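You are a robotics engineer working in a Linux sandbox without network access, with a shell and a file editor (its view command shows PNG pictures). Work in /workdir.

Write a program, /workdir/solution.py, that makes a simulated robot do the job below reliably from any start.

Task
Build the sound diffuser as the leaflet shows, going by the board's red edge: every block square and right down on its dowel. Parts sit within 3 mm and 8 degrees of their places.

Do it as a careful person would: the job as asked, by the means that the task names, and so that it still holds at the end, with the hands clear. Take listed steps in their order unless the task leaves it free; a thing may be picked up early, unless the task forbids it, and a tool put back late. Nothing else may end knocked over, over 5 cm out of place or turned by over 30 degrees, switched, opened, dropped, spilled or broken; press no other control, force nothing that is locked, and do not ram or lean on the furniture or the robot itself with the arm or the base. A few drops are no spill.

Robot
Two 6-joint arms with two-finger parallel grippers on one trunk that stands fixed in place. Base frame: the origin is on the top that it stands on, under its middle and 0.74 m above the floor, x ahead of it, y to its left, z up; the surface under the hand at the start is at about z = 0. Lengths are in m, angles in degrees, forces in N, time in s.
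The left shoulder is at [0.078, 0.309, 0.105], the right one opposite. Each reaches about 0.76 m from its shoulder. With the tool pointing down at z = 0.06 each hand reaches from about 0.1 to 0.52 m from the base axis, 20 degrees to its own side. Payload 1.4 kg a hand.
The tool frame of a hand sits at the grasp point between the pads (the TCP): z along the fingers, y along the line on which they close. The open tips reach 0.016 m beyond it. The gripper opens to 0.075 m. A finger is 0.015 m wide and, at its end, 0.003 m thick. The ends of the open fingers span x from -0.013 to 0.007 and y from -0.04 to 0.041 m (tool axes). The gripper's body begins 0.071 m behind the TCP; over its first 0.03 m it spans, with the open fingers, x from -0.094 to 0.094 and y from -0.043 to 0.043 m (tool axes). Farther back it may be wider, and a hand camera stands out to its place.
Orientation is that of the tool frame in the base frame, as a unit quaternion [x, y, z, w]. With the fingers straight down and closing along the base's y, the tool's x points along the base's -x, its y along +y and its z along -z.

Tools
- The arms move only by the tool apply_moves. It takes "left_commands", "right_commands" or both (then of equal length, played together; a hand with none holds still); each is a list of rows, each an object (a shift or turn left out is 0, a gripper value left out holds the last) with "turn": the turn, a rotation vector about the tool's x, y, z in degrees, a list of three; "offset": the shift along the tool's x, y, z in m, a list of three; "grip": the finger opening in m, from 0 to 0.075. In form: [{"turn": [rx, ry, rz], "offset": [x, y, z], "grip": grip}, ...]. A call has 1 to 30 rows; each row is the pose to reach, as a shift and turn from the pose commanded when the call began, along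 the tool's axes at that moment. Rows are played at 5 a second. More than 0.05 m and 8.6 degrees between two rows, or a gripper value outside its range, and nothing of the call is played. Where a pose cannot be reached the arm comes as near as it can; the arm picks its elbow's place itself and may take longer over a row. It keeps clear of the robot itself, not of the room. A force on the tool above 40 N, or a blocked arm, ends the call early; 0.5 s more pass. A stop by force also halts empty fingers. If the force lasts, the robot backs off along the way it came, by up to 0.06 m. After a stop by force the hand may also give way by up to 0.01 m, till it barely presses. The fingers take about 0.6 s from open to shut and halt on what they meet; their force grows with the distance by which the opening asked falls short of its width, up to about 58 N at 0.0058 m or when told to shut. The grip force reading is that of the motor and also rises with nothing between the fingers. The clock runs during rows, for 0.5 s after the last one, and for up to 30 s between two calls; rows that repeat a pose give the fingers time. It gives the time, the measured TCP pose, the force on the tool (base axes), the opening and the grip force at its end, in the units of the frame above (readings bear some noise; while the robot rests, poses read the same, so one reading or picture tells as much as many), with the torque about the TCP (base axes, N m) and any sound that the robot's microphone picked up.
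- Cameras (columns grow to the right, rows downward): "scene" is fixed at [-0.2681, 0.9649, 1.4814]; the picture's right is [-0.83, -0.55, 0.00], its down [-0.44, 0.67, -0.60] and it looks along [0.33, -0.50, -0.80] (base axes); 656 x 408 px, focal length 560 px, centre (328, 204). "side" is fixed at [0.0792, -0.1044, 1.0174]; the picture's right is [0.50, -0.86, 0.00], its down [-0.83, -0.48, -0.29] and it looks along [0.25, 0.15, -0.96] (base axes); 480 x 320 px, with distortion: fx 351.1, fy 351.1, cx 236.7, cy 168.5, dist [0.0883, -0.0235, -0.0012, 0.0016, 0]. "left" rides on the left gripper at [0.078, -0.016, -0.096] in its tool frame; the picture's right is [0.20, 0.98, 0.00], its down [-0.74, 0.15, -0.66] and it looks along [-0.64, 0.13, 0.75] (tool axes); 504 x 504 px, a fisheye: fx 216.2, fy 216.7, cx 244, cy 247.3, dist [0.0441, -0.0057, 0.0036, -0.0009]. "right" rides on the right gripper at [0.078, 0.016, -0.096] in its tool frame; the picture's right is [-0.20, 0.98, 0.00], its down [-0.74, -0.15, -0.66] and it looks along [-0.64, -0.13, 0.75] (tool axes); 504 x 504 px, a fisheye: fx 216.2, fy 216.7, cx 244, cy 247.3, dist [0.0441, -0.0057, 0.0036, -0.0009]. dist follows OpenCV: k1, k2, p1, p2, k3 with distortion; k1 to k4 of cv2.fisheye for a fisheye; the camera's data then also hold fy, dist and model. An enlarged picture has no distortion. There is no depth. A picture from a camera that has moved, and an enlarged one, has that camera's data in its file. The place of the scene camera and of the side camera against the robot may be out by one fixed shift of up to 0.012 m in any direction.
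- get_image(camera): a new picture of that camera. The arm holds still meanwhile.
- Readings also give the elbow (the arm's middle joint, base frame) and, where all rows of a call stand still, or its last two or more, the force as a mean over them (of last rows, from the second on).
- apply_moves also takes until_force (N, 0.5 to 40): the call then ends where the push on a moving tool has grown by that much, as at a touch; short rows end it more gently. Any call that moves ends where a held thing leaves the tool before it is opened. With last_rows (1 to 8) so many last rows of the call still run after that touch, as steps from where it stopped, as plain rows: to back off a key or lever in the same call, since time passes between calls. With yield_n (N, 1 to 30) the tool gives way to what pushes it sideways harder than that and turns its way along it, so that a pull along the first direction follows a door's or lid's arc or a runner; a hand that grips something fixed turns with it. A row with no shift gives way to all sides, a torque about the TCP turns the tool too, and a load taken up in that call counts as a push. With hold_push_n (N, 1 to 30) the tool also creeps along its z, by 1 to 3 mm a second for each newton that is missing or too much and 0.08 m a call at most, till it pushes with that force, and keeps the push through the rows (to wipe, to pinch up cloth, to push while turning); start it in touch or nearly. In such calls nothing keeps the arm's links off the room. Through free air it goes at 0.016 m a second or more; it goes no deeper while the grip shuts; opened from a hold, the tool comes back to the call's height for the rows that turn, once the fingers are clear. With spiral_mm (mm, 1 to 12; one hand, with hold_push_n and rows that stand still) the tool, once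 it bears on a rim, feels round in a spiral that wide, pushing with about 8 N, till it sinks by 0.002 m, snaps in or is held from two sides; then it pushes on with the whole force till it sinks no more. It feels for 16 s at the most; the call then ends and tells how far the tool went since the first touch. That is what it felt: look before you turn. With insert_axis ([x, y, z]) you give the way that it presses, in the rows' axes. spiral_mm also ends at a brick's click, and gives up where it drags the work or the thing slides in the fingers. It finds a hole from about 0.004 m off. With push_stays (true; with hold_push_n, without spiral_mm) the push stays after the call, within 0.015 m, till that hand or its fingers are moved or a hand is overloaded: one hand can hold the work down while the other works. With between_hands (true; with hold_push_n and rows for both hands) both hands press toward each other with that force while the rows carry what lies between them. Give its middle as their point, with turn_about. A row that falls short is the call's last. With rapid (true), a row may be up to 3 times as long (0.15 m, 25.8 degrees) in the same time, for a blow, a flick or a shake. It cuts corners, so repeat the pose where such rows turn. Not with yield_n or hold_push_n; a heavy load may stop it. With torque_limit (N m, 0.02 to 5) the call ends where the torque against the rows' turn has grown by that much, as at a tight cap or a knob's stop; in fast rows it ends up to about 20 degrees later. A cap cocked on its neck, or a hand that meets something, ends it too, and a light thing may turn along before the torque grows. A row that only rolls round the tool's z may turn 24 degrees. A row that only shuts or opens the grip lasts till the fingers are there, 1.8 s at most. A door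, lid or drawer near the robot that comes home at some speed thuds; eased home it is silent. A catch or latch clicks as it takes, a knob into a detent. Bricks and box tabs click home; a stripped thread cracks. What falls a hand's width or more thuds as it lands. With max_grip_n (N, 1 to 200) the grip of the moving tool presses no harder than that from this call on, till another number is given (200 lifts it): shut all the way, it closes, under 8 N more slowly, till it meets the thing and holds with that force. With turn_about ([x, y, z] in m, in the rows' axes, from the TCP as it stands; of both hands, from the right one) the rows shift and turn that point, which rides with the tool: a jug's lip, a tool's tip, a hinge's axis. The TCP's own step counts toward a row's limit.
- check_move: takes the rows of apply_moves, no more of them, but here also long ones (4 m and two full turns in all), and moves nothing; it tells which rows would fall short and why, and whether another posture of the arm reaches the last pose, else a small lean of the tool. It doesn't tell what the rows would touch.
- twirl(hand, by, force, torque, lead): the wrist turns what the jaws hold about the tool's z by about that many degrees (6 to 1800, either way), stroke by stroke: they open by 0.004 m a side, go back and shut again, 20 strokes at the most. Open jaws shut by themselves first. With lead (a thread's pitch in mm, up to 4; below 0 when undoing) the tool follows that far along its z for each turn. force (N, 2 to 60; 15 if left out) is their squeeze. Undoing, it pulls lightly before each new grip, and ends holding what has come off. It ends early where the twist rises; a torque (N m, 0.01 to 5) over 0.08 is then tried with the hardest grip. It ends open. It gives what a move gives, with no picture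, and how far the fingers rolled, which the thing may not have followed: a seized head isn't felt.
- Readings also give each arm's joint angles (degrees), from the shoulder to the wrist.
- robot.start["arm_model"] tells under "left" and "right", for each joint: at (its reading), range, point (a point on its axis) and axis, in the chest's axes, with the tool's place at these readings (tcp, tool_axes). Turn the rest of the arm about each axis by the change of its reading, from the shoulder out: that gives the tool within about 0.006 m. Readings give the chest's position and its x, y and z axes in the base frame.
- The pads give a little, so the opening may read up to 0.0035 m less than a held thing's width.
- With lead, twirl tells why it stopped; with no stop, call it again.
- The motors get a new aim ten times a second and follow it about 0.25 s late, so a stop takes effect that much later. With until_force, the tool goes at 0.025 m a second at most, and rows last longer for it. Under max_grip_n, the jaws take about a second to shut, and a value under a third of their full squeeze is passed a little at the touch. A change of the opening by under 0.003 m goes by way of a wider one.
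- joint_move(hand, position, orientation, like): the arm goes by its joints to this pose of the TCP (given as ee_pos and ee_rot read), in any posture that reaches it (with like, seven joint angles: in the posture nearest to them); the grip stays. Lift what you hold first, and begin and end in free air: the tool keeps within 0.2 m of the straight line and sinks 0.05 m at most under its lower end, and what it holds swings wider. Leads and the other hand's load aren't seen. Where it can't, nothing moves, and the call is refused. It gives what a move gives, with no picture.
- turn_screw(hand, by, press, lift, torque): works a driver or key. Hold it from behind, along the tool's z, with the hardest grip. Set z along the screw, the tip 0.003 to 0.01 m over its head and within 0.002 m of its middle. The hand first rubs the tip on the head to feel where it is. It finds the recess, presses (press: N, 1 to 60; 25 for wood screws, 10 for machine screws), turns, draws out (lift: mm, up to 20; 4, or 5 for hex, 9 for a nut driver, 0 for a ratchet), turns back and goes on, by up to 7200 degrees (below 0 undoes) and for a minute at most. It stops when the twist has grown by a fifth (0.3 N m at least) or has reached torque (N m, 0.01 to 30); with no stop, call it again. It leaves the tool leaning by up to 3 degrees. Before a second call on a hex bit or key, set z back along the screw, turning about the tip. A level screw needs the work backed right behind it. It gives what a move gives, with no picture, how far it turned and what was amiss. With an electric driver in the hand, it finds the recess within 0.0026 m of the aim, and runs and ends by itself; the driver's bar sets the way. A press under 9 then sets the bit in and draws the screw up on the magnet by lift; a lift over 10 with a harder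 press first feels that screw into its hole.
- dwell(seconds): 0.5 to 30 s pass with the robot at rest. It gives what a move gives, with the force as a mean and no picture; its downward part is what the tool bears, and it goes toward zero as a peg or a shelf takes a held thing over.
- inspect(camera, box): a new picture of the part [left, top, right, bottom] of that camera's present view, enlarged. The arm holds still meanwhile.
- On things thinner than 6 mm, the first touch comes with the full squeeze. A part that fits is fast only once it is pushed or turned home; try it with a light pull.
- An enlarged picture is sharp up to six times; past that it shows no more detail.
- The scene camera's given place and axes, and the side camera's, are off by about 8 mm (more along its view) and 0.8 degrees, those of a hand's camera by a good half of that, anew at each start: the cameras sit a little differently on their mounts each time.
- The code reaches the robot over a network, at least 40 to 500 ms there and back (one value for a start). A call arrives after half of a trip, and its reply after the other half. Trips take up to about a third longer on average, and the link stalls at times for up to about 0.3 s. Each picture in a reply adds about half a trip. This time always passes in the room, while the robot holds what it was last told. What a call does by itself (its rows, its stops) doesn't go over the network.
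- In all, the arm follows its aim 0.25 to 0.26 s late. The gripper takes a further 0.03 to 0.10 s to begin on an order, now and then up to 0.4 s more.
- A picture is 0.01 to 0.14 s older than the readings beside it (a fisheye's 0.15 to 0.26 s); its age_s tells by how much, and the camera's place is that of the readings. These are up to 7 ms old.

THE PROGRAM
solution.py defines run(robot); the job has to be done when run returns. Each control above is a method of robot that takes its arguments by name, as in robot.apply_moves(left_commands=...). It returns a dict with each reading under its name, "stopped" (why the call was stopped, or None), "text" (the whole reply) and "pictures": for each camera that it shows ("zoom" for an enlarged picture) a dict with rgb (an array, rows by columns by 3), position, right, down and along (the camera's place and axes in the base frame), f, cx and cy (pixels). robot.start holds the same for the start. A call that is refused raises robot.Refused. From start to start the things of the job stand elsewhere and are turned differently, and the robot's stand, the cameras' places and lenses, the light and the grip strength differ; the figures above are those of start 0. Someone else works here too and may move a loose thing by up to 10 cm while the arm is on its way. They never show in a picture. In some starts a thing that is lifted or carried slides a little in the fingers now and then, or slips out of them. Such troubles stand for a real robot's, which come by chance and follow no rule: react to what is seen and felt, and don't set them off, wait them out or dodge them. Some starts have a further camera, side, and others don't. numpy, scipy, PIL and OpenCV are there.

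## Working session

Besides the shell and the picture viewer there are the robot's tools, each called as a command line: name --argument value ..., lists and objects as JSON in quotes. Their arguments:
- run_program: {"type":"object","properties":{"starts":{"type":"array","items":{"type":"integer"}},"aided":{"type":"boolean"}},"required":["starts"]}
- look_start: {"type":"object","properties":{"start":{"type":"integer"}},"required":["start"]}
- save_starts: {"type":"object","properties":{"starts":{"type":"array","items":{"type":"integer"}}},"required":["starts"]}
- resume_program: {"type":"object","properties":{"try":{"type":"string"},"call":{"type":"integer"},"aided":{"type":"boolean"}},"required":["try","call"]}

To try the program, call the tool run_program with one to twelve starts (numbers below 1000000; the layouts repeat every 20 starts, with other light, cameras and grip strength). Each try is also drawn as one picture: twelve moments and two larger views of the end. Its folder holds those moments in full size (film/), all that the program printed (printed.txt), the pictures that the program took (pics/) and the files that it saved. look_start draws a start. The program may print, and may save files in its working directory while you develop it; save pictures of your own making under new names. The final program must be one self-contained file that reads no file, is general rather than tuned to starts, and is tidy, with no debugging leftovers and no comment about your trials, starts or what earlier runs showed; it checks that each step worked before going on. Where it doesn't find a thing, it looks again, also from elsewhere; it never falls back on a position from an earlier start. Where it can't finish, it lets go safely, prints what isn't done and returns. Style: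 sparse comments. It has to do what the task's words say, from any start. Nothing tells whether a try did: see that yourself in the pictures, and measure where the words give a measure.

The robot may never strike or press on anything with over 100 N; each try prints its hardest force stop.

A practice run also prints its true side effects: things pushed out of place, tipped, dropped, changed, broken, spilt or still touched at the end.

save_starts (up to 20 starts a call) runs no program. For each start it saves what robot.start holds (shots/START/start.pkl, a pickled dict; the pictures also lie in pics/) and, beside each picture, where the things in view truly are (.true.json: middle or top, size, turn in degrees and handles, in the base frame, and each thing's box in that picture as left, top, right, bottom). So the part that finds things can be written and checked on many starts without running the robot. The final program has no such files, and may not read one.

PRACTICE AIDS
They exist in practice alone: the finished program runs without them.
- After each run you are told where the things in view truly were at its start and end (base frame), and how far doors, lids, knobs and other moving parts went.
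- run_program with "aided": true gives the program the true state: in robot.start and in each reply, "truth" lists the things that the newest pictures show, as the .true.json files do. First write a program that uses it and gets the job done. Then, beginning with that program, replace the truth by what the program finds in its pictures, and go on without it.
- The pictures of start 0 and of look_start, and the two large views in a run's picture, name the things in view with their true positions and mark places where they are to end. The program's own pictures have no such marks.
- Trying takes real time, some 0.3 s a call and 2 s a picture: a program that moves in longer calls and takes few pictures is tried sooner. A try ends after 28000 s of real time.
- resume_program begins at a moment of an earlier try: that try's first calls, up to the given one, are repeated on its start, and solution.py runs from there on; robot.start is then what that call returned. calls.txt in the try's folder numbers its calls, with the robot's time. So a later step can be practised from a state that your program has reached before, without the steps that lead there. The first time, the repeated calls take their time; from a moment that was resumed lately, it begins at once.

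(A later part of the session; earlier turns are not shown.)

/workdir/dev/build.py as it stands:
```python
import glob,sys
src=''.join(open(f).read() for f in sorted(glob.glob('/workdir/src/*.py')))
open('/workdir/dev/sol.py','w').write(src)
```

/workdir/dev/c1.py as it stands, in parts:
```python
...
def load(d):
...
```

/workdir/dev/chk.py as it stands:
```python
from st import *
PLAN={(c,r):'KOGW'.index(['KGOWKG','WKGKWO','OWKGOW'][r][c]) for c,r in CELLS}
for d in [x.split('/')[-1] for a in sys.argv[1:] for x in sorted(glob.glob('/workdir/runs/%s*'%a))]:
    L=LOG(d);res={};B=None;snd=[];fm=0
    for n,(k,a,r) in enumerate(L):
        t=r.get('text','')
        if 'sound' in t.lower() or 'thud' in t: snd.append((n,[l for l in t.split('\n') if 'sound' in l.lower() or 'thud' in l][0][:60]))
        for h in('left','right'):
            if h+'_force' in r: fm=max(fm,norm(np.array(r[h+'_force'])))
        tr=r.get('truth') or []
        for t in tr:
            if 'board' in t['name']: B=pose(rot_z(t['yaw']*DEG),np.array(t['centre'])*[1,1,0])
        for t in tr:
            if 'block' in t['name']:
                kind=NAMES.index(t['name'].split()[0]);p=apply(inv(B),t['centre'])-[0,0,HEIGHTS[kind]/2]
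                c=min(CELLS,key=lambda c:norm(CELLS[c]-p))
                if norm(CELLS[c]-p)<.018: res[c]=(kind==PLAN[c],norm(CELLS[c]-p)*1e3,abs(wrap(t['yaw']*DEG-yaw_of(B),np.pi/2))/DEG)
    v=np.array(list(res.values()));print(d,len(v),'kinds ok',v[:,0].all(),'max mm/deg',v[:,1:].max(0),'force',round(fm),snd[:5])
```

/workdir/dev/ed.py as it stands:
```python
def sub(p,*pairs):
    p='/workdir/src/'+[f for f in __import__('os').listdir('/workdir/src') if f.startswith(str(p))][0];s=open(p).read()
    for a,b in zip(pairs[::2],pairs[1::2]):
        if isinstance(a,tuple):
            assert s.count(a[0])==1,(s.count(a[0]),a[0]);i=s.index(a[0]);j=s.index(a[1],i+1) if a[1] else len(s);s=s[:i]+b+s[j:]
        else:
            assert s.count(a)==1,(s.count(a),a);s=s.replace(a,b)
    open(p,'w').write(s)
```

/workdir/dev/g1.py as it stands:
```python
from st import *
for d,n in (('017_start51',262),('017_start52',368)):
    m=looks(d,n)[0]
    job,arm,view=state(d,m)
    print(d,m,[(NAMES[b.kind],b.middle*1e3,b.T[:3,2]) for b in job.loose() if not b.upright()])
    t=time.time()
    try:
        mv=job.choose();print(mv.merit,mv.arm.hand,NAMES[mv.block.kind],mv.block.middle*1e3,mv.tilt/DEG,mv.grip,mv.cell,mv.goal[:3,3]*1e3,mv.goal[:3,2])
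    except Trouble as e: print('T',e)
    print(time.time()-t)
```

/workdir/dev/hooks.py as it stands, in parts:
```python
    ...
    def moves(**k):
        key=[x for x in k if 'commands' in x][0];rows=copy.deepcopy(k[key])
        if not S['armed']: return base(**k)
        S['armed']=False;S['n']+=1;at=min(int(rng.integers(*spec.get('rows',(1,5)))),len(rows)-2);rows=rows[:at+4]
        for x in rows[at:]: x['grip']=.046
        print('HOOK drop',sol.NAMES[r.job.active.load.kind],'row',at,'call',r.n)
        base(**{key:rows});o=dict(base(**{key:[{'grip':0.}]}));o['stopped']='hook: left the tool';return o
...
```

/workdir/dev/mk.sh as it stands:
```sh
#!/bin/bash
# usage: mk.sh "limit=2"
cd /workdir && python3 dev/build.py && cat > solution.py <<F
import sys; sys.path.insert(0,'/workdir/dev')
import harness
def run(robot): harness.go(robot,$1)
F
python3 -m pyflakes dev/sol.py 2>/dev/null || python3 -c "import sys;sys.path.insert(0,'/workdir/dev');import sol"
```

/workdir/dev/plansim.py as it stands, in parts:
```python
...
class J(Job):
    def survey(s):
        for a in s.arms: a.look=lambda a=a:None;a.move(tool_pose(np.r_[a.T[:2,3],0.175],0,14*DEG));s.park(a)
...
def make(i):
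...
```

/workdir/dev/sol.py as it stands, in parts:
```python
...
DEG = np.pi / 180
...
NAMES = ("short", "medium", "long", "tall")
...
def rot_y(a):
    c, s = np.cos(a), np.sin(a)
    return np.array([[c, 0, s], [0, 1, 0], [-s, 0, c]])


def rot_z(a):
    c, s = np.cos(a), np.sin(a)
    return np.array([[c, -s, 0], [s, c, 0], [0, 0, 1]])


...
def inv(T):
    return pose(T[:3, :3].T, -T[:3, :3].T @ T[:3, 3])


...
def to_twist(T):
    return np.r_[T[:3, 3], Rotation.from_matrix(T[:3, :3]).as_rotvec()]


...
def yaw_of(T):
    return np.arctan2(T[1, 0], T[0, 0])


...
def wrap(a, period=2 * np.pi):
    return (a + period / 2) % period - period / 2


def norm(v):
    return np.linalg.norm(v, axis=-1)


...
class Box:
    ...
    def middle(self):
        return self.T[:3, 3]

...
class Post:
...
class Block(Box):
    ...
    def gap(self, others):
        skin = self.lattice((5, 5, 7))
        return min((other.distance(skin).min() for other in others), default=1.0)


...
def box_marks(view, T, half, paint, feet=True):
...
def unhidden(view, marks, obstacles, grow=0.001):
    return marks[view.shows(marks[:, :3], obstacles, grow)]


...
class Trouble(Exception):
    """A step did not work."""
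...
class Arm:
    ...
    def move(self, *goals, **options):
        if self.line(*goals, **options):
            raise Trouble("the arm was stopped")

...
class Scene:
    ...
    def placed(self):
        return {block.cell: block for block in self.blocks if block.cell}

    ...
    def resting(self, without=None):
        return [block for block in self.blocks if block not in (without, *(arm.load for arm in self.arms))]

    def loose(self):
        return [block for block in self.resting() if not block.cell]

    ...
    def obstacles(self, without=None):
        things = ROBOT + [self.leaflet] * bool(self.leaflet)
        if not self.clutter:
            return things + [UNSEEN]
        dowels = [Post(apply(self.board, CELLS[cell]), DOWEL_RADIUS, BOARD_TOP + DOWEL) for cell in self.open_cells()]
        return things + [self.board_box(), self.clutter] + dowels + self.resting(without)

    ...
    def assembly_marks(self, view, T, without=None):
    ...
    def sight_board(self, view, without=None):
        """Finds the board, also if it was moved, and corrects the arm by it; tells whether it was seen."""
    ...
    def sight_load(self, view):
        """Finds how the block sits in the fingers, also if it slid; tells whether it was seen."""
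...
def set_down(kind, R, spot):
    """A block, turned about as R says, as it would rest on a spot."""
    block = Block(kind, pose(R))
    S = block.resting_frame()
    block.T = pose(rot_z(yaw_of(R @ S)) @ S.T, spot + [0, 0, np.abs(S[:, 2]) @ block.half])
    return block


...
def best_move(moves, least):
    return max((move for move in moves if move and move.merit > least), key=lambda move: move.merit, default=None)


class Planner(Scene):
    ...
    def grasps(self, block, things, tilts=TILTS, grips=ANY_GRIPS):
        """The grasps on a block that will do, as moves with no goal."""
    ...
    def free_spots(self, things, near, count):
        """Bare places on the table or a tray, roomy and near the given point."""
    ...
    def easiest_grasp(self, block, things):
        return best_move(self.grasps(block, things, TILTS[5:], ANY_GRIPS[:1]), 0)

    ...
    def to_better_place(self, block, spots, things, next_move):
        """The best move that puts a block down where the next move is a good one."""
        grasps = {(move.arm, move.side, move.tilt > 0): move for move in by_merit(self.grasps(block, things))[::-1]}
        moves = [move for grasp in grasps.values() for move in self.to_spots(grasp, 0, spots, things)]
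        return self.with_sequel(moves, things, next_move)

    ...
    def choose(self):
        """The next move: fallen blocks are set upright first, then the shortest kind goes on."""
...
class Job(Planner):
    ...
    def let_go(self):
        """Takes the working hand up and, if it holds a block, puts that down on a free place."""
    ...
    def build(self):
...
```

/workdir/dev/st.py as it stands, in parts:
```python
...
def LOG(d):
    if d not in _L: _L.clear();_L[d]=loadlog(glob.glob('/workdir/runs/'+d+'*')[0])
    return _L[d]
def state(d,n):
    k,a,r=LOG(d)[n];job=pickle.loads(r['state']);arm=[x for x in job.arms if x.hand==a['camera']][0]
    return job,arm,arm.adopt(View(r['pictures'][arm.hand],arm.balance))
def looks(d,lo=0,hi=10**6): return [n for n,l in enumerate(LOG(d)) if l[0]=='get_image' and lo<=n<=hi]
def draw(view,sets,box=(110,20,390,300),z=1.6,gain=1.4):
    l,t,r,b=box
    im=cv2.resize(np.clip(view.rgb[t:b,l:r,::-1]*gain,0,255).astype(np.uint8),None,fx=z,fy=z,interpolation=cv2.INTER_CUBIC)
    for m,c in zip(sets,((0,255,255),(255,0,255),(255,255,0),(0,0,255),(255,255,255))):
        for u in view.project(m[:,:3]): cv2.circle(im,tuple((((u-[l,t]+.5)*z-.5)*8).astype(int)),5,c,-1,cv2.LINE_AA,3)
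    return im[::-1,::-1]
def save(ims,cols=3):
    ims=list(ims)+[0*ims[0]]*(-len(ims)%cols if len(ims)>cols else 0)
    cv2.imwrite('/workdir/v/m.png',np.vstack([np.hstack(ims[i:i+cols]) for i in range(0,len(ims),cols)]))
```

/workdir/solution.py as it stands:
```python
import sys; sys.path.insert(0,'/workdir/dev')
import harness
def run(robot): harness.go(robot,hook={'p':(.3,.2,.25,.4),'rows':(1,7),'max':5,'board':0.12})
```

```bash
cd /workdir/dev; cat > e.py <<'E'
from ed import sub
sub(5,("        @functools.cache\n        def aside(block):","        raise Trouble(f\"no {NAMES"),'''        @functools.cache
        def aside(block, wanted=None):
            things, elbow_room = self.obstacles(block), [Post(wanted.middle, 0.09, 0.1)] if wanted else []
            spots = self.free_spots(self.obstacles() + elbow_room, block.middle, 6)
            return self.to_better_place(block, spots, things, lambda after: self.easiest_grasp(after, things))

        @functools.cache
        def freeing(block):
            """The best move that takes a neighbour out of the way."""
            def ease(without=None):
                things = [thing for thing in self.obstacles(block) if thing is not without]
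                return max((move.merit for move in self.grasps(block, things)), default=0)

            now = ease()
            return best_move([aside(other, block) for other in self.loose()
                              if other is not block and block.gap([other]) < 0.08 and ease(other) > now + 0.15], 0)

        for blocks, least in itertools.product((astray, due), (0.45, 0.28, 0.13, 0)):
            for way, block in itertools.product((direct, by_a_spot, freeing)[:2 if least > 0.4 else 3], blocks):
                if best_move([way(block)], least):
                    return way(block)
''')
E
python3 e.py; python3 build.py; python3 g1.py; (timeout 560 python3 plansim.py 15 4 9  > /tmp/p1.txt & timeout 560 python3 plansim.py 8 18 > /tmp/p2.txt; wait; cat /tmp/p1.txt /tmp/p2.txt)
```

```text
017_start51 263 [('medium', array([309. , -23.2,  23.3]), array([-0.1, -1. ,  0. ]))]
0.3281244526356034 left medium [309.  -23.2  23.3] 29.999999999999996 Grip(depth=0.002, shift=0, play=0.009, worth=0.4) None [ 150. -120.   21.] [-1.  -0.2  0. ]
3.700195550918579
017_start52 369 [('long', array([315.8,  -0.1,  17.5]), array([1., 0., 0.]))]
0.3636748521223514 left long [315.8  -0.1  17.5] 20.0 Grip(depth=0.002, shift=0, play=0.009, worth=0.4) None [170. -60.  21.] [ 0.3 -1.   0. ]
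4.923384666442871
15 18 18 rlllLllrllrrllrrlll 2222122222222122211 min merit 0.54 gap -1.0 221 451 cpu 28 
4 18 18 rrllLlrrllrrllrrlll 2222122222122122212 min merit 0.51 gap -1.0 220 436 cpu 23 
9 18 18 rlllLlrrllrrllrrrll 2222122222222122121 min merit 0.49 gap -1.0 219 434 cpu 24 
8 18 18 llllllllllllLllllll 2222222222211122211 min merit 0.32 gap -1.0 212 404 cpu 59 
18 18 18 rllllrlllrlllrrrll 222222122221222111 min merit 0.31 gap -1.0 212 425 cpu 59 
```

```bash
cd /workdir/dev; cat > g12.py <<'E'
from plansim import *
import copy
def rec(s): s.let_go()
J.recover=rec
for i in map(int,sys.argv[1:]):
  rng=np.random.default_rng(i);j0=make(i)
  with contextlib.redirect_stdout(io.StringIO()): j0.survey()
  for stage in sorted(rng.choice(18,5,replace=False)):
    sol.LIMIT=stage
    if stage>len(j0.placed()):
        with contextlib.redirect_stdout(io.StringIO()): j0.build()
    j=copy.deepcopy(j0);j.moves=[]
    b=j.choose().block;th=j.obstacles(b);p0=b.middle.copy()
    for _ in range(1000):
        how=rng.choice([0,90,90,90,180] if b.kind<2 else [90]);R=rot_z(rng.uniform(0,7))@rot_y(how*DEG)
        n=set_down(b.kind,R,np.r_[p0[:2]+rng.normal(0,.05,2)+rng.uniform(0,.5)*(j.board[:2,3]-p0[:2]),.003])
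        if n.gap([t for t in th if t is not j.clutter])>0: break
    b.T=n.T;sol.LIMIT=stage+1;t0=time.time();e=''
    try:
        with contextlib.redirect_stdout(io.StringIO()) as o: j.build()
    except Trouble as t: e='FAIL '+str(t)
    print(i,stage,NAMES[b.kind],how,(n.middle*1e3).round(),' '.join('%s%s%.2f'%(m.arm.hand[0],'' if m.block is b else '*',m.merit) for m in j.moves[:12]),round(time.time()-t0),[l[18:50] for l in o.getvalue().split('\n') if 'TROUB' in l][:3],e,flush=True)
E
(timeout 570 python3 g12.py 0 1 2 3 4 5 6 7 8 9 > /tmp/p1.txt 2>&1 & timeout 570 python3 g12.py 10 11 12 13 14 15 16 17 18 19 > /tmp/p2.txt 2>&1; wait; cat /tmp/p1.txt /tmp/p2.txt)
```

```text
0 4 short 90 [301. 416.  22.] l0.47 l0.57 l0.95 44 [] 
0 5 medium 180 [ 262. -148.   30.] l0.58 r0.54 l0.95 6 [] 
0 8 medium 0 [337. 467.  30.] l0.93 1 [] 
0 9 long 90 [393. -38.  22.] r0.48 r0.58 r*0.79 28 [] 
0 11 long 90 [339. 344.  22.] l0.58 l*0.85 2 [] 
1 0 short 90 [ 104. -117.   22.] r0.47 r0.57 r0.86 41 [] 
1 6 medium 90 [398.   6.  22.] r0.28 r0.58 r0.61 12 [] 
1 7 medium 90 [310. 374.  22.] l0.31 l0.48 l0.58 l0.94 62 [] 
1 12 long 90 [386. 355.  22.] l*0.90 l0.48 l0.58 l0.75 29 [] 
1 16 tall 90 [318. 405.  22.] l0.49 r0.59 l0.74 26 [] 
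2 1 short 90 [230. -13.  22.] r0.58 r0.86 5 [] 
2 3 short 90 [240. 408.  22.] l0.46 l0.86 5 [] 
2 5 medium 90 [195. -94.  22.] r0.48 r0.58 r0.88 51 [] 
2 7 medium 90 [215. 388.  22.] l0.49 l0.60 l*0.92 36 [] 
2 11 long 90 [335. 378.  22.] l0.57 l0.94 2 [] 
3 1 short 0 [210. -38.  18.] l0.95 2 [] 
3 2 short 0 [291. 319.  18.] l0.96 1 [] 
3 3 short 90 [296. 476.  22.] l0.48 l0.58 l*0.92 50 [] 
3 4 short 90 [295. 454.  22.] l0.54 l0.95 3 [] 
3 11 long 90 [345. 377.  22.] l0.48 r0.58 l0.91 28 [] 
4 8 medium 90 [360. 247.  22.] l0.48 l0.57 l0.93 26 [] 
10 3 short 90 [253. 313.  22.] l0.43 r0.48 l0.93 39 [] 
10 4 short 180 [238. 392.  18.] l0.57 l0.47 l0.57 l0.87 39 [] 
10 10 long 90 [ 251. -125.   22.] r0.48 l0.54 l0.98 26 [] 
10 14 tall 90 [ 398. -168.   22.] r0.48 l0.57 l0.98 21 [] 
10 17 tall 90 [433. 364.  22.] l0.58 l0.74 1 [] 
11 1 short 180 [203. -24.  18.] r0.47 r0.48 r0.45 r0.54 r0.93 78 [] 
11 8 medium 180 [207. 483.  30.] l0.58 l0.48 l0.58 l0.92 35 [] 
11 10 long 90 [226. -26.  22.] r0.54 l0.92 3 [] 
11 12 long 90 [320. 507.  22.] l0.48 l0.58 l0.51 18 [] 
11 14 tall 90 [332. -89.  22.] r0.58 l1.00 4 [] 
12 1 short 90 [265. -81.  22.] l0.48 l0.58 l0.95 42 [] 
12 3 short 90 [312. 305.  22.] l0.42 r0.48 l0.85 31 [] 
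12 8 medium 90 [369. 317.  22.] l0.48 l0.58 l0.95 46 [] 
12 15 tall 90 [363. -75.  22.] l0.49 r0.59 l0.81 19 [] 
12 16 tall 90 [397. 286.  22.] l0.48 r0.58 l0.58 27 [] 
13 1 short 0 [224. -12.  18.] l0.98 2 [] 
13 12 long 90 [237. 500.  22.] l0.48 r0.58 l0.92 23 [] 
13 13 tall 90 [ 455. -225.   22.] r0.48 l0.58 r*0.90 24 [] 
13 14 tall 90 [ 344. -132.   22.] r0.58 r0.83 3 [] 
```

```bash
cd /workdir/dev; cat > e.py <<'E'
from ed import sub
sub(5,"best.merit > min(move.merit, 0.65)","best.merit > min(move.merit, 0.65 - 0.015 * len(tried))")
E
python3 e.py; python3 build.py; (timeout 570 python3 g12.py 4 5 6 7 8 9 > /tmp/p1.txt 2>&1 & timeout 570 python3 g12.py 14 15 16 17 18 19 > /tmp/p2.txt 2>&1; wait; cat /tmp/p1.txt /tmp/p2.txt | wc -l;  cat /tmp/p1.txt /tmp/p2.txt | awk 'NF>12 || !/\[\] $/' ); cd ..; dev/mk.sh "hook={'p':(.3,.2,.25,.4),'rows':(1,7),'max':5,'board':0.12}"
```

```text
60
4 8 medium 90 [360. 247.  22.] l0.24 l0.47 l0.57 l0.93 25 [] 
5 8 medium 180 [263. 467.  30.] l0.58 l0.49 l0.60 l0.93 13 [] 
7 13 tall 90 [ 330. -175.   22.] r0.47 l0.57 r*0.86 9 [] 
8 3 short 180 [188. 624.  18.] l0.58 l0.47 r0.57 l0.96 14 [] 
9 5 medium 90 [ 202. -376.   22.] r0.47 r0.58 l0.91 13 [] 
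9 13 tall 90 [ 426. -311.   22.] r0.48 r0.58 r0.95 14 [] 
9 15 tall 90 [ 356. -185.   22.] r0.32 l0.33 l0.78 11 [] 
15 10 long 90 [ 189. -168.   22.] r0.14 l0.48 r0.59 r0.88 22 [] 
15 13 tall 90 [ 335. -304.   22.] r0.30 r0.46 r0.90 14 [] 
16 7 medium 180 [273. 291.  30.] l0.48 r0.59 l0.58 l0.98 18 [] 
16 13 tall 90 [ 456. -229.   22.] r0.42 l0.50 l0.93 12 [] 
18 3 short 180 [172. 452.  18.] l0.47 l0.57 l0.47 l0.57 l0.51 23 [] 
```

run_program --starts '[60,61,63,65,75]' --aided true

```text
start 60: the program ran to its end; ended at 1392 s after 879 calls; force stops 0; side effects: none; picture: runs/020_start60/film.png
truly, at the start (base frame, m): diffuser board middle [0.317, 0.164, 0.018], turned -93.0 degrees; short diffuser block middle [0.299, 0.539, 0.019], turned 174.0 degrees; short diffuser block middle [0.292, -0.077, 0.019], turned -92.0 degrees; short diffuser block middle [0.284, 0.445, 0.019], turned -94.0 degrees; short diffuser block middle [0.294, -0.153, 0.019], turned -93.0 degrees; short diffuser block middle [0.288, 0.372, 0.019], turned -87.0 degrees; medium diffuser block middle [0.292, -0.226, 0.032], turned -91.0 degrees; medium diffuser block middle [0.357, 0.517, 0.032], turned -90.0 degrees; medium diffuser block middle [0.358, -0.084, 0.032], turned -166.0 degrees; medium diffuser block middle [0.36, 0.444, 0.032], turned -92.0 degrees; long diffuser block middle [0.368, -0.154, 0.044], turned -95.0 degrees; long diffuser block middle [0.357, 0.371, 0.044], turned -90.0 degrees; long diffuser block middle [0.378, -0.248, 0.044], turned 80.0 degrees; long diffuser block middle [0.431, 0.517, 0.044], turned -93.0 degrees; tall diffuser block middle [0.44, -0.081, 0.057], turned -88.0 degrees; tall diffuser block middle [0.431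, 0.446, 0.057], turned -88.0 degrees
truly, at the end (base frame, m): diffuser board middle [0.317, 0.165, 0.018], turned -93.0 degrees; short diffuser block middle [0.279, 0.105, 0.036], turned -3.0 degrees; short diffuser block middle [0.322, 0.144, 0.036], turned -96.0 degrees; short diffuser block middle [0.326, 0.226, 0.036], turned -93.0 degrees; short diffuser block middle [0.287, 0.268, 0.036], turned -93.0 degrees; medium diffuser block middle [0.318, 0.062, 0.049], turned -1.0 degrees; medium diffuser block middle [0.361, 0.101, 0.049], turned -94.0 degrees; medium diffuser block middle [0.369, 0.265, 0.049], turned -92.0 degrees; medium diffuser block middle [0.283, 0.187, 0.049], turned -93.0 degrees; long diffuser block middle [0.324, 0.185, 0.061], turned 2.0 degrees; long diffuser block middle [0.285, 0.228, 0.061], turned -93.0 degrees; long diffuser block middle [0.277, 0.064, 0.061], turned 87.0 degrees; long diffuser block middle [0.363, 0.142, 0.061], turned -92.0 degrees; tall diffuser block middle [0.328, 0.266, 0.074], turned 87.0 degrees; tall diffuser block middle [0.32, 0.103, 0.074], turned -93.0 degrees; tall diffuser block middle [0.359, 0.06, 0.074], turned -2.0 degrees
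  TROUBLE Trouble('a block is not where it was') call 48
HOOK drop short row 6 call 125
HOOK drop medium row 2 call 269
  TROUBLE Trouble('a block is not where it was') call 287
HOOK drop medium row 4 call 341
  TROUBLE Trouble('the block would not go on its dowel') call 405
HOOK drop long row 6 call 423
  TROUBLE Trouble('a block is the other way round') call 443
HOOK drop long row 6 call 483
  TROUBLE Trouble('a block does not sit right') call 631
  TROUBLE Trouble('the block would not go on its dowel') call 694
  TROUBLE Trouble('a block is not where it was') call 707
  TROUBLE Trouble('the block would not go on its dowel') call 798
HOOK board [-0.027  0.01   0.   ] 3 815
placed 18
calls 879 sim 1391.6 real 2040 cpu 129 MB 490

start 61: the program ran to its end; ended at 1017 s after 554 calls; force stops 0; side effects: none; picture: runs/020_start61/film.png
truly, at the start (base frame, m): diffuser board middle [0.291, 0.2, 0.018], turned -80.0 degrees; short diffuser block middle [0.237, 0.567, 0.019], turned -90.0 degrees; short diffuser block middle [0.219, -0.029, 0.019], turned -92.0 degrees; short diffuser block middle [0.234, 0.495, 0.019], turned -94.0 degrees; short diffuser block middle [0.221, -0.105, 0.019], turned -93.0 degrees; short diffuser block middle [0.238, 0.422, 0.019], turned -87.0 degrees; medium diffuser block middle [0.219, -0.178, 0.032], turned -91.0 degrees; medium diffuser block middle [0.307, 0.567, 0.032], turned -90.0 degrees; medium diffuser block middle [0.296, -0.031, 0.032], turned -94.0 degrees; medium diffuser block middle [0.31, 0.494, 0.032], turned -92.0 degrees; long diffuser block middle [0.295, -0.106, 0.044], turned -95.0 degrees; long diffuser block middle [0.307, 0.421, 0.044], turned -90.0 degrees; long diffuser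 block middle [0.291, -0.177, 0.044], turned -92.0 degrees; long diffuser block middle [0.381, 0.567, 0.044], turned -93.0 degrees; tall diffuser block middle [0.367, -0.033, 0.057], turned -88.0 degrees; tall diffuser block middle [0.381, 0.496, 0.057], turned -88.0 degrees
truly, at the end (base frame, m): diffuser board middle [0.291, 0.2, 0.018], turned -80.0 degrees; short diffuser block middle [0.238, 0.295, 0.036], turned 100.0 degrees; short diffuser block middle [0.286, 0.262, 0.036], turned -80.0 degrees; short diffuser block middle [0.3, 0.181, 0.036], turned -170.0 degrees; short diffuser block middle [0.267, 0.134, 0.036], turned 10.0 degrees; short diffuser block middle [0.333, 0.228, 0.036], turned -79.0 degrees; medium diffuser block middle [0.315, 0.101, 0.049], turned 10.0 degrees; medium diffuser block middle [0.253, 0.214, 0.049], turned -80.0 degrees; medium diffuser block middle [0.348, 0.148, 0.049], turned -80.0 degrees; medium diffuser block middle [0.319, 0.31, 0.049], turned -80.0 degrees; long diffuser block middle [0.293, 0.221, 0.061], turned -80.0 degrees; long diffuser block middle [0.246, 0.255, 0.061], turned -80.0 degrees; long diffuser block middle [0.275, 0.093, 0.061], turned -80.0 degrees; long diffuser block middle [0.341, 0.188, 0.061], turned -80.0 degrees; tall diffuser block middle [0.26, 0.174, 0.074], turned 101.0 degrees; tall diffuser block middle [0.308, 0.141, 0.074], turned -80.0 degrees
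  TROUBLE Trouble('a block beside it has been moved') call 75
HOOK drop short row 2 call 88
HOOK drop short row 6 call 110
HOOK drop short row 1 call 172
HOOK drop short row 1 call 188
HOOK board [0.001 0.006 0.   ] 0 271
HOOK drop medium row 6 call 271
placed 18
calls 554 sim 1016.6 real 1367 cpu 135 MB 492

start 63: the program ran to its end; ended at 1073 s after 537 calls; force stops 0; side effects: none; picture: runs/020_start63/film.png
truly, at the start (base frame, m): diffuser board middle [0.359, 0.133, 0.018], turned 82.0 degrees; short diffuser block middle [0.287, 0.517, 0.019], turned -90.0 degrees; short diffuser block middle [0.283, -0.119, 0.019], turned -88.0 degrees; short diffuser block middle [0.284, 0.445, 0.019], turned -94.0 degrees; short diffuser block middle [0.289, -0.194, 0.019], turned -89.0 degrees; short diffuser block middle [0.288, 0.372, 0.019], turned -87.0 degrees; medium diffuser block middle [0.291, -0.267, 0.032], turned -87.0 degrees; medium diffuser block middle [0.357, 0.517, 0.032], turned -90.0 degrees; medium diffuser block middle [0.36, -0.115, 0.032], turned -91.0 degrees; medium diffuser block middle [0.36, 0.444, 0.032], turned -92.0 degrees; long diffuser block middle [0.354, -0.181, 0.044], turned 148.0 degrees; long diffuser block middle [0.357, 0.371, 0.044], turned -90.0 degrees; long diffuser block middle [0.364, -0.262, 0.044], turned -89.0 degrees; long diffuser block middle [0.431, 0.517, 0.044], turned -93.0 degrees; tall diffuser block middle [0.431, -0.114, 0.057], turned -85.0 degrees; tall diffuser block middle [0.431, 0.446, 0.057], turned -88.0 degrees
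truly, at the end (base frame, m): diffuser board middle [0.359, 0.133, 0.018], turned 82.0 degrees; short diffuser block middle [0.38, 0.027, 0.036], turned -98.0 degrees; short diffuser block middle [0.402, 0.189, 0.036], turned -8.0 degrees; short diffuser block middle [0.345, 0.073, 0.036], turned -98.0 degrees; short diffuser block middle [0.31, 0.119, 0.036], turned -8.0 degrees; short diffuser block middle [0.356, 0.154, 0.036], turned -98.0 degrees; medium diffuser block middle [0.299, 0.038, 0.049], turned -7.0 degrees; medium diffuser block middle [0.321, 0.201, 0.049], turned -98.0 degrees; medium diffuser block middle [0.391, 0.108, 0.049], turned -98.0 degrees; medium diffuser block middle [0.367, 0.235, 0.049], turned -97.0 degrees; long diffuser block middle [0.315, 0.16, 0.061], turned 172.0 degrees; long diffuser block middle [0.408, 0.23, 0.061], turned -98.0 degrees; long diffuser block middle [0.386, 0.068, 0.061], turned -8.0 degrees; long diffuser block middle [0.351, 0.114, 0.061], turned -98.0 degrees; tall diffuser block middle [0.362, 0.195, 0.074], turned -97.0 degrees; tall diffuser block middle [0.397, 0.149, 0.074], turned -98.0 degrees
HOOK drop medium row 6 call 220
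HOOK board [0.007 0.021 0.   ] -4 295
HOOK drop long row 1 call 295
HOOK board [0.03  0.002 0.   ] -1 382
HOOK drop tall row 5 call 382
HOOK board [-0.009  0.021  0.   ] -6 399
HOOK board [-0.001  0.023  0.   ] 4 438
placed 18
calls 537 sim 1072.6 real 1362 cpu 88 MB 535

start 65: the program ran to its end; ended at 960 s after 579 calls; force stops 0; side effects: none; picture: runs/020_start65/film.png
truly, at the start (base frame, m): diffuser board middle [0.333, 0.176, 0.018], turned -74.0 degrees; short diffuser block middle [0.285, 0.567, 0.019], turned -90.0 degrees; short diffuser block middle [0.288, -0.053, 0.019], turned -1.0 degrees; short diffuser block middle [0.282, 0.495, 0.019], turned -93.0 degrees; short diffuser block middle [0.288, -0.14, 0.019], turned -89.0 degrees; short diffuser block middle [0.286, 0.422, 0.019], turned -87.0 degrees; medium diffuser block middle [0.291, -0.212, 0.032], turned -87.0 degrees; medium diffuser block middle [0.355, 0.568, 0.032], turned -89.0 degrees; medium diffuser block middle [0.358, -0.06, 0.032], turned -90.0 degrees; medium diffuser block middle [0.359, 0.495, 0.032], turned -92.0 degrees; long diffuser block middle [0.362, -0.135, 0.044], turned -91.0 degrees; long diffuser block middle [0.356, 0.422, 0.044], turned -90.0 degrees; long diffuser block middle [0.363, -0.206, 0.044], turned -88.0 degrees; long diffuser block middle [0.429, 0.567, 0.044], turned -93.0 degrees; tall diffuser block middle [0.429, -0.057, 0.057], turned -84.0 degrees; tall diffuser block middle [0.429, 0.497, 0.057], turned -87.0 degrees
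truly, at the end (base frame, m): diffuser board middle [0.333, 0.177, 0.018], turned -74.0 degrees; short diffuser block middle [0.271, 0.265, 0.036], turned 106.0 degrees; short diffuser block middle [0.322, 0.237, 0.036], turned -74.0 degrees; short diffuser block middle [0.316, 0.108, 0.036], turned -72.0 degrees; short diffuser block middle [0.344, 0.158, 0.036], turned 16.0 degrees; medium diffuser block middle [0.367, 0.08, 0.049], turned -67.0 degrees; medium diffuser block middle [0.395, 0.13, 0.049], turned -74.0 degrees; medium diffuser block middle [0.35, 0.288, 0.049], turned -164.0 degrees; medium diffuser block middle [0.294, 0.186, 0.049], turned -74.0 degrees; long diffuser block middle [0.333, 0.198, 0.061], turned 16.0 degrees; long diffuser block middle [0.383, 0.169, 0.061], turned -165.0 degrees; long diffuser block middle [0.327, 0.068, 0.061], turned -74.0 degrees; long diffuser block middle [0.282, 0.226, 0.061], turned -74.0 degrees; tall diffuser block middle [0.356, 0.119, 0.074], turned 19.0 degrees; tall diffuser block middle [0.305, 0.147, 0.074], turned -164.0 degrees; tall diffuser block middle [0.361, 0.248, 0.074], turned 16.0 degrees
HOOK drop short row 3 call 52
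HOOK drop short row 5 call 101
HOOK drop short row 2 call 123
  TROUBLE Trouble('the grip missed') call 145
HOOK drop medium row 3 call 220
HOOK drop medium row 5 call 252
HOOK board [-0.016 -0.001  0.   ] -5 326
HOOK board [0.006 0.027 0.   ] -1 550
placed 18
calls 579 sim 960.3 real 1340 cpu 106 MB 490

start 75: the program ran to its end; ended at 1199 s after 604 calls; force stops 0; side effects: none; picture: runs/020_start75/film.png
truly, at the start (base frame, m): diffuser board middle [0.274, 0.094, 0.018], turned 96.0 degrees; short diffuser block middle [0.193, 0.48, 0.019], turned 36.0 degrees; short diffuser block middle [0.185, -0.127, 0.019], turned -92.0 degrees; short diffuser block middle [0.184, 0.395, 0.019], turned -94.0 degrees; short diffuser block middle [0.186, -0.203, 0.019], turned -93.0 degrees; short diffuser block middle [0.188, 0.322, 0.019], turned -87.0 degrees; medium diffuser block middle [0.184, -0.275, 0.032], turned -91.0 degrees; medium diffuser block middle [0.262, 0.478, 0.032], turned 76.0 degrees; medium diffuser block middle [0.262, -0.128, 0.032], turned -94.0 degrees; medium diffuser block middle [0.26, 0.394, 0.032], turned -92.0 degrees; long diffuser block middle [0.26, -0.204, 0.044], turned -95.0 degrees; long diffuser block middle [0.257, 0.321, 0.044], turned -90.0 degrees; long diffuser block middle [0.257, -0.275, 0.044], turned -92.0 degrees; long diffuser block middle [0.331, 0.467, 0.044], turned -93.0 degrees; tall diffuser block middle [0.333, -0.131, 0.057], turned -88.0 degrees; tall diffuser block middle [0.331, 0.396, 0.057], turned -88.0 degrees
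truly, at the end (base frame, m): diffuser board middle [0.274, 0.094, 0.018], turned 96.0 degrees; short diffuser block middle [0.32, -0.004, 0.036], turned -84.0 degrees; short diffuser block middle [0.23, 0.069, 0.036], turned -84.0 degrees; short diffuser block middle [0.275, 0.033, 0.036], turned 96.0 degrees; short diffuser block middle [0.303, 0.159, 0.036], turned -84.0 degrees; short diffuser block middle [0.266, 0.114, 0.036], turned 97.0 degrees; medium diffuser block middle [0.239, -0.013, 0.049], turned -83.0 degrees; medium diffuser block middle [0.311, 0.077, 0.049], turned -84.0 degrees; medium diffuser block middle [0.221, 0.151, 0.049], turned 6.0 degrees; medium diffuser block middle [0.258, 0.195, 0.049], turned -84.0 degrees; long diffuser block middle [0.316, 0.037, 0.061], turned 6.0 degrees; long diffuser block middle [0.298, 0.2, 0.061], turned -84.0 degrees; long diffuser block middle [0.225, 0.109, 0.061], turned 6.0 degrees; long diffuser block middle [0.271, 0.073, 0.061], turned -84.0 degrees; tall diffuser block middle [0.307, 0.119, 0.074], turned 6.0 degrees; tall diffuser block middle [0.262, 0.155, 0.074], turned -84.0 degrees
HOOK drop short row 6 call 61
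  TROUBLE Trouble('a block beside it has been moved') call 108
HOOK drop short row 3 call 200
  TROUBLE Trouble('a block is the other way round') call 212
HOOK board [ 0.013 -0.029  0.   ] 5 292
HOOK drop medium row 3 call 311
HOOK drop long row 4 call 437
HOOK board [-0.044 -0.017  0.   ] -1 484
HOOK drop tall row 2 call 484
  TROUBLE Trouble('the block cannot be set on as it is held') call 502
placed 18
calls 604 sim 1199.3 real 1627 cpu 198 MB 522
```

```bash
cd /workdir/dev; python3 chk.py 020 | cut -c1-70; cd ../runs; grep -n "^left\|^right\|placed\|TROUBLE\|calib\|fingers" 020_start60/dbg.txt | cut -c1-120 | head -90
```

```text
020_start60 15 kinds ok True max mm/deg [1.3 5. ] force 27 [(342, 'hea
020_start61 15 kinds ok True max mm/deg [1.2 1. ] force 18 []
020_start63 15 kinds ok True max mm/deg [1.3 1. ] force 15 [(221, 'hea
020_start65 15 kinds ok True max mm/deg [1.7 7. ] force 16 [(102, 'hea
020_start75 15 kinds ok True max mm/deg [1.3 1. ] force 17 [(438, 'hea
1:  fingers right 0.97 [-7.9 -1.2  3.3]
2:  fingers left 0.98 [ 2.7 -0.6 -5.4]
4:  calibration rrllllllllrrrrrr 2.4
5:  calibration rrllllllllrrrrrr 2.4
7:right short [ 0.289 -0.159  0.019] -4 20 (4, 0) 86 20 merit 0.94 friction 2.5 call 46
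9:  TROUBLE Trouble('a block is not where it was') call 48
15:left short [ 0.289 -0.159  0.018] -4 38 (1, 1) -4 38 merit 0.75 friction 1.8 call 55
30:    placed 1.00/77 [ 0.8  0.2 -0.7 -0.  -0.4 -0.6]
31:right short [ 0.288 -0.083  0.02 ] -2 20 (4, 0) 86 20 merit 0.92 friction 2.2 call 71
58:    placed 1.00/70 [ 0.8 -0.3 -0.7  0.  -0.2 -0.7]
59:left short [0.288 0.366 0.019] 2 20 (0, 0) -4 20 merit 0.97 friction 2.1 call 101
74:    placed 0.97/72 [ 0.1 -0.2  0.1  0.   0.2 -0.5]
75:left short [0.286 0.44  0.018] -4 20 (2, 2) -4 20 merit 0.94 friction 2.0 call 119
80:  TROUBLE Trouble('the arm was stopped on its way') call 127
89:    placed 0.95/46 [ 0.1  0.2 -0.3  0.  -0.  -0.2]
90:    placed 0.98/49 [ 0.2 -0.3 -0.2 -0.1 -0.  -1.1]
91:    placed 0.98/45 [ 1.   0.7 -0.  -0.  -0.1 -0.6]
92:left short [0.304 0.535 0.017] -7 6 (2, 2) -4 6 merit 0.67 friction 2.2 call 141
105:    placed 1.00/66 [-0.2 -0.3 -0.7 -0.1 -0.   0.3]
106:left short [0.319 0.382 0.018] 7 38 [ 0.17  -0.04   0.017] -72 38 merit 0.70 friction 2.4 call 156
113:left short [ 0.17  -0.044  0.016] -72 20 (3, 1) -3 20 merit 0.95 friction 2.2 call 167
130:    placed 0.95/72 [-0.   0.2 -0.4 -0.  -0.3  0.1]
131:right medium [ 0.285 -0.232  0.032] -1 20 (5, 1) 86 20 merit 0.94 friction 3.7 call 183
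208:    placed 0.94/78 [ 0.9 -0.3 -0.1  0.1 -0.5 -0.3]
209:left medium [ 0.353 -0.09   0.032] -77 20 (0, 2) -4 20 merit 0.96 friction 2.1 call 262
214:  TROUBLE Trouble('the arm was stopped on its way') call 271
222:    placed 1.00/45 [ 0.2 -0.2  0.3 -0.1  0.  -0.8]
223:    placed 0.95/46 [ 0.1  0.3 -0.2  0.  -0.   0.1]
224:    placed 0.95/49 [ 0.2 -0.4 -0.1 -0.1 -0.  -0.9]
225:    placed 0.97/34 [-0.7 -0.   0.1 -0.  -0.  -0.3]
226:    placed 0.98/45 [ 0.6 -0.3  0.6 -0.  -0.1 -0.6]
227:    placed 0.95/43 [-0.2 -0.4  0.4 -0.  -0.   0.3]
228:left medium [ 0.354 -0.092  0.031] -78 20 (0, 2) -3 20 merit 0.96 friction 3.6 call 285
230:  TROUBLE Trouble('a block is not where it was') call 287
236:left medium [ 0.295 -0.117  0.032] -75 20 (0, 2) -3 20 merit 0.97 friction 3.9 call 295
251:    placed 1.00/78 [ 0.3 -0.4 -0.  -0.4 -0.   0.1]
252:left medium [0.364 0.438 0.03 ] -3 38 (2, 0) -3 38 merit 0.80 friction 3.5 call 311
277:    placed 0.85/88 [ 0.1 -0.2  0.5  0.   0.2  0.3]
278:left medium [0.361 0.511 0.031] -1 20 (4, 2) -3 20 merit 0.93 friction 2.8 call 335
283:  TROUBLE Trouble('the arm was stopped on its way') call 343
289:left medium [0.364 0.514 0.031] -1 20 (4, 2) -3 20 merit 0.93 friction 2.7 call 351
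304:    placed 0.98/82 [-0.1 -0.3 -0.3 -0.  -0.3  0.1]
305:right long [ 0.371 -0.255  0.045] -12 30 (5, 0) -3 30 merit 0.80 friction 3.2 call 368
354:  TROUBLE Trouble('the block would not go on its dowel') call 405
357:right long [ 0.362 -0.161  0.045] -5 38 (3, 2) 86 38 merit 0.79 friction 4.5 call 416
362:  TROUBLE Trouble('the arm was stopped on its way') call 425
369:    placed 1.00/46 [-0.  -0.3  0.1 -0.1  0.   0.9]
370:    placed 0.92/64 [ 0.8  0.3  0.4 -0.1 -0.1  0.5]
371:    placed 0.97/46 [ 0.2  0.3 -0.4  0.  -0.   0.1]
372:    placed 0.98/49 [ 0.1 -0.3 -0.  -0.1  0.  -1.1]
373:    placed 0.96/34 [ 0.3 -0.6 -0.3 -0.   0.   0.3]
374:    placed 1.00/45 [ 1.   0.7  0.2 -0.  -0.1 -0.6]
375:    placed 0.92/38 [-0.   0.  -0.1 -0.  -0.1 -0.1]
376:    placed 0.98/41 [ 0.2 -0.2  0.3 -0.1 -0.   0. ]
377:    placed 0.94/45 [ 0.1 -0.3  0.1  0.  -0.1 -0.5]
378:right long [ 0.31  -0.123  0.024] 9 20 [ 0.15  -0.1    0.021] 66 20 merit 0.47 friction 4.1 call 440
382:  TROUBLE Trouble('a block is the other way round') call 443
383:right long [ 0.312 -0.122  0.024] 9 52 [ 0.15  -0.12   0.042] -37 -38 merit 0.58 friction 3.9 call 448
391:left long [ 0.145 -0.115  0.049] -127 20 (2, 1) -4 20 merit 0.92 friction 2.1 call 460
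406:    placed 1.00/50 [-0.1  0.1  0.1  0.   0.2 -0.4]
407:left long [0.151 0.18  0.043] -10 20 (5, 0) -3 20 merit 0.92 friction 2.7 call 477
412:  TROUBLE Trouble('the arm was stopped on its way') call 485
419:    placed 1.00/46 [-0.  -0.3  0.1 -0.1  0.   1.1]
420:    placed 0.97/64 [ 0.8  0.5  0.2 -0.1 -0.1  0.4]
421:    placed 0.94/46 [ 0.2  0.4 -0.3  0.  -0.  -0.3]
422:    placed 0.96/49 [ 0.1 -0.4 -0.1 -0.1 -0.  -0.9]
423:    placed 0.96/45 [ 1.   0.8 -0.2 -0.  -0.  -0.8]
424:    placed 0.92/38 [-0.1  0.4 -0.1 -0.  -0.1 -0.1]
425:    placed 0.99/41 [ 0.2 -0.2  0.2 -0.1 -0.   0.3]
426:    placed 0.90/45 [ 0.2 -0.3  0.  -0.  -0.1 -0.8]
427:    placed 1.00/41 [-0.5 -0.5  0.3  0.1 -0.  -0.5]
428:left long [0.118 0.093 0.019] -39 20 [ 0.33  -0.12   0.021] -57 20 merit 0.49 friction 2.4 call 499
435:right long [ 0.33  -0.12   0.023] 123 -38 [ 0.33  -0.12   0.042] 34 52 merit 0.60 friction 3.2 call 510
442:left long [ 0.336 -0.115  0.046] -56 25 (5, 0) -3 25 merit 0.88 friction 2.5 call 522
459:    placed 0.99/84 [-0.1  0.1  0.2  0.1  0.3 -0.2]
460:left long [0.357 0.364 0.044] -1 20 (1, 0) -3 20 merit 0.78 friction 2.6 call 540
475:    placed 0.98/86 [-0.2  0.3  0.4  0.  -0.3 -0.6]
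476:left long [0.437 0.511 0.042] -5 20 (3, 2) -3 20 merit 0.75 friction 3.0 call 556
489:    placed 1.00/61 [ 0.3  0.3  0.1 -0.4  0.1 -0.1]
490:right tall [ 0.432 -0.236  0.057] 3 30 (5, 2) 87 30 merit 0.85 friction 2.6 call 573
548:    placed 0.10/85 [-0.   0.1  1.6 -0.   0.  -3.5]
549:  TROUBLE Trouble('a block does not sit right') call 631
558:    placed 1.00/66 [ 0.8  0.6  0.6 -0.  -0.2 -1.5]
559:    placed 0.88/64 [ 0.1  0.1  0.2  0.  -0.2 -0.9]
560:    placed 1.00/37 [ 0.7  0.4  0.1  0.  -0.1 -0.1]
561:    placed 0.98/49 [ 0.2 -0.2  0.  -0.1 -0.  -1. ]
562:    placed 0.79/31 [ 0.6 -0.3  0.1 -0.   0.1 -1. ]
563:    placed 0.99/38 [ 0.1  0.1 -0.4  0.  -0.1 -0. ]
564:    placed 1.00/35 [ 0.9 -0.6  0.7 -0.1  0.  -0.7]
565:    placed 1.00/35 [ 0.3  0.   0.2 -0.  -0.1 -0.6]
```

```bash
cd /workdir/runs; sed -n '131,208p' 020_start60/dbg.txt | cut -c1-100 | grep -v STOP | head -42; cd ../dev; cat > g13.py <<'E'
from st import *
import io,contextlib
d=sys.argv[1];ims=[]
for lo,hi in zip(sys.argv[2::2],sys.argv[3::2]):
  for n in looks(d,int(lo),int(hi)):
    job,arm,view=state(d,n)
    if not arm.load: continue
    with contextlib.redirect_stdout(io.StringIO()) as o: job.sight_board(view);job.sight_load(view)
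    tool=view.T@inv(arm.mount);tr=LOG(d)[n][2]['truth']
    B=[t for t in tr if 'board' in t['name']][0]
    near=min((t for t in tr if 'block' in t['name']),key=lambda t:norm(np.array(t['centre'])-(tool@arm.hold)[:3,3]))
    off=[np.array(t['centre'])-b.middle for b in job.placed().values() for t in tr if norm(np.array(t['centre'])-b.middle)<.015]
    off=np.mean(off,0) if off else np.array(B['centre'])*[1,1,0]-job.board[:3,3]
    T=tool@arm.hold
    print(n,'true-est',(np.array(near['centre'])-T[:3,3]-off)*1e3,'tilt',near['tilt'],'est lean',T[:2,2]/DEG,'dyaw',wrap((near['yaw']-B['yaw'])*DEG-yaw_of(T)+yaw_of(job.board),np.pi/2)//DEG,'board off',off*1e3,round(wrap(B['yaw']*DEG-yaw_of(job.board))/DEG,1),'drift',to_twist(arm.drift)[3:]/DEG)
    m1=unhidden(view,box_marks(view,T,arm.load.half,arm.load.kind),job.resting())
    ims.append(draw(view,[job.assembly_marks(view,job.board),m1],box=(60,20,420,330),z=1.45))
save(ims[:6],3)
E
python3 g13.py 020_start60 183 215 368 385 573 590
```

```text
right medium [ 0.285 -0.232  0.032] -1 20 (5, 1) 86 20 merit 0.94 friction 3.7 call 183
    block 0.62 0.95/75 [-1.2  0.9  1. ]
    gripped 0.037 [-0.   0.4  0.4  0.2 -0.  -0. ]
    board 0.98/150 [ 0.1  2.2  0.9  0.   0.1 -0.1]
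    load 0.95/57 [-3.9 -0.5  2.6 -0.   0.4  0. ]
    load again 0.96/57 0.03 [-4.5 -0.4  2.8 -0.1  1.   0.1]
    hover    [ 0.   0.1 55.8] [-0.4  0.9 -0.3] [3.1 2.9 0.8]
    rim      [ 0.5 -0.8 35.8] [0.  0.1 0.1] [-4.3 -5.6 -3. ]
    between  [ 0.4 -0.1 18.6] [0.  0.1 0.1] [2.  1.9 2.2]
    board 0.99/134 [ 0.7 -0.  -0.8 -0.2 -0.1  0. ]
    load 0.98/58 [-1.2  0.3  0.5 -0.   0.3 -0.1]
    dowel    [ 0.7  0.2 19. ] [-0.2  0.1  0. ] [-1.5 -0.7 -0.1]
    home     [ 0.3  0.2 17. ] [-0.4  0.   0.1] [-4.3 -5.4 -0.3]
    board 0.99/153 [-0.3  0.6  0.8 -0.1  0.1 -0.1]
    load 1.00/57 [ 0.2 -0.1 -0.  -0.2  0.1  0. ]
    hover    [ 2.3  5.5 54.4] [0.  0.2 0.1] [-4.2 -5.1 -2.3]
    rim      [-0.7 -1.  33.7] [0.3 0.4 0.1] [3.6 5.1 1.3]
    between  [ 0.3  0.3 18.5] [ 0.2 -0.2  0.1] [-2.7 -1.1 -0.9]
    board 1.00/132 [ 0.1  0.4 -0.2 -0.1 -0.1  0. ]
    load 0.95/58 [-0.3  0.1  0.1  0.   0.1 -0.1]
    dowel    [-0.3  0.6 18.7] [ 0.1 -0.2  0. ] [-0.3 -0.5 -1.4]
    home     [-1.2 -0.6 16.4] [-0.2 -0.6 -0.2] [-3.5 -5.   0.9]
    dowel    [ 0.1 -1.  17.1] [0.2 0.2 0.2] [ 0.1 -0.7 -0.3]
    home     [-1.4 -1.1 16.3] [ 0.2  0.1 -0.4] [-3.5 -5.5  1.1]
    dowel    [ 1.   2.  17.5] [-0.1  0.   0.1] [2.5 1.7 0.3]
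    home     [ 0.5  1.4 16.4] [-0.3 -0.4  0. ] [-3.  -3.5  2.7]
    board 0.96/159 [-0.3 -0.8  0.8 -0.1  0.   0.1]
    load 0.85/58 [ 0.1  0.1  0.1 -0.1  0.1 -0. ]
    hover    [ 3.5  5.4 54.7] [-0.3  0.6 -0.2] [-2.5 -1.7 -2.2]
    rim      [-0.3 -0.4 32.5] [0.1 0.3 0.3] [4.5 6.  1.3]
    between  [-0.3  0.1 19.2] [ 0.1 -0.1  0.3] [ 1.4  3.2 -0.1]
    board 1.00/133 [ 0.3  0.1  0.3 -0.  -0.  -0. ]
    load 0.98/59 [-0.4 -0.   0.1 -0.   0.1 -0.1]
    dowel    [-0.5 -0.6 18. ] [ 0.1 -0.   0.1] [-1.5 -1.2 -1.2]
    home     [-0.7 -0.2 15.6] [-0.1 -0.7 -0.1] [-2.5 -3.4  2.3]
    dowel    [ 0.3 -1.1 17.4] [0.1 0.3 0.1] [-1.7 -3.1 -1.2]
    home     [-1.9 -3.5 12.7] [ 0.   0.4 -0.1] [-2.8 -4.5 -1.4]
    dowel    [ 0.5  1.8 17.1] [ 0.3 -0.  -0.1] [2.4 3.5 0.3]
    home     [ 0.2  1.6 15.6] [-0.1 -0.7 -0.2] [-1.8 -2.5  1.7]
    dowel    [-1.4  0.8 16.6] [-0.   0.1  0.3] [3.4 2.9 1.4]
    home     [-2.6 -2.6 12.9] [-0.2  0.2  0. ] [-3.  -4.1 -1.8]
    dowel    [ 2.3  0.5 17.5] [ 0.2  0.1 -0.2] [0.7 2.5 0.4]
192 true-est [ 1.4 -2.4  0.7] tilt 1 est lean [-0.3  0.9] dyaw -1.0 board off [ 0.5  6.9 -0. ] 0.7 drift [-0.1  0.   0. ]
195 true-est [ 2.  -1.3 -0.2] tilt 1 est lean [-0.2  0.4] dyaw 0.0 board off [ 0.6  7.7 -0. ] 0.7 drift [ 0.1 -0.2  0. ]
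200 true-est [ 2.2 -1.5  0.1] tilt 1 est lean [0.1 0.2] dyaw -1.0 board off [-0.1  7.4 -0. ] 0.8 drift [-0.1 -0.1 -0. ]
203 true-est [ 2.3 -0.6 -0.2] tilt 1 est lean [ 0.1 -0.1] dyaw 0.0 board off [-0.5  7.5 -0. ] 0.8 drift [-0.  -0.2 -0. ]
214 true-est [ 2.  -1.5 -0.2] tilt 1 est lean [-0.3  0.6] dyaw 0.0 board off [ 0.3  7.2 -0. ] 0.7 drift [-0.1 -0.1 -0. ]
377 true-est [ 0.3 -1.  -0.1] tilt 1 est lean [1.2 0.3] dyaw 0.0 board off [-0.4  6.2  0.2] 0.6 drift [-0.1  0.1  0. ]
380 true-est [ 1.5 -1.  -0.9] tilt 3 est lean [-1.   0.2] dyaw 0.0 board off [-1.2  6.7  0.2] 0.7 drift [-0.1 -0.1 -0. ]
383 true-est [ 0.7 -0.8 -0.1] tilt 1 est lean [0.1 0. ] dyaw 0.0 board off [1.1 5.4 0.2] 0.4 drift [-0.1 -0.  -0. ]
582 true-est [ -39.1    5.2 -107.3] tilt 0 est lean [0.1 0.9] dyaw 2.0 board off [1.2 6.3 0.2] 0.6 drift [ 0.1 -0.1  0. ]
585 true-est [-41.8  -0.2 -76.4] tilt 0 est lean [-0.3  0.1] dyaw 2.0 board off [3.  5.4 0.2] 0.4 drift [ 0.1 -0.1  0. ]
588 true-est [ -41.9   -3.6 -104.7] tilt 0 est lean [-0.   0.4] dyaw 1.0 board off [2.4 5.2 0.2] 0.4 drift [ 0.1 -0.1  0. ]
```

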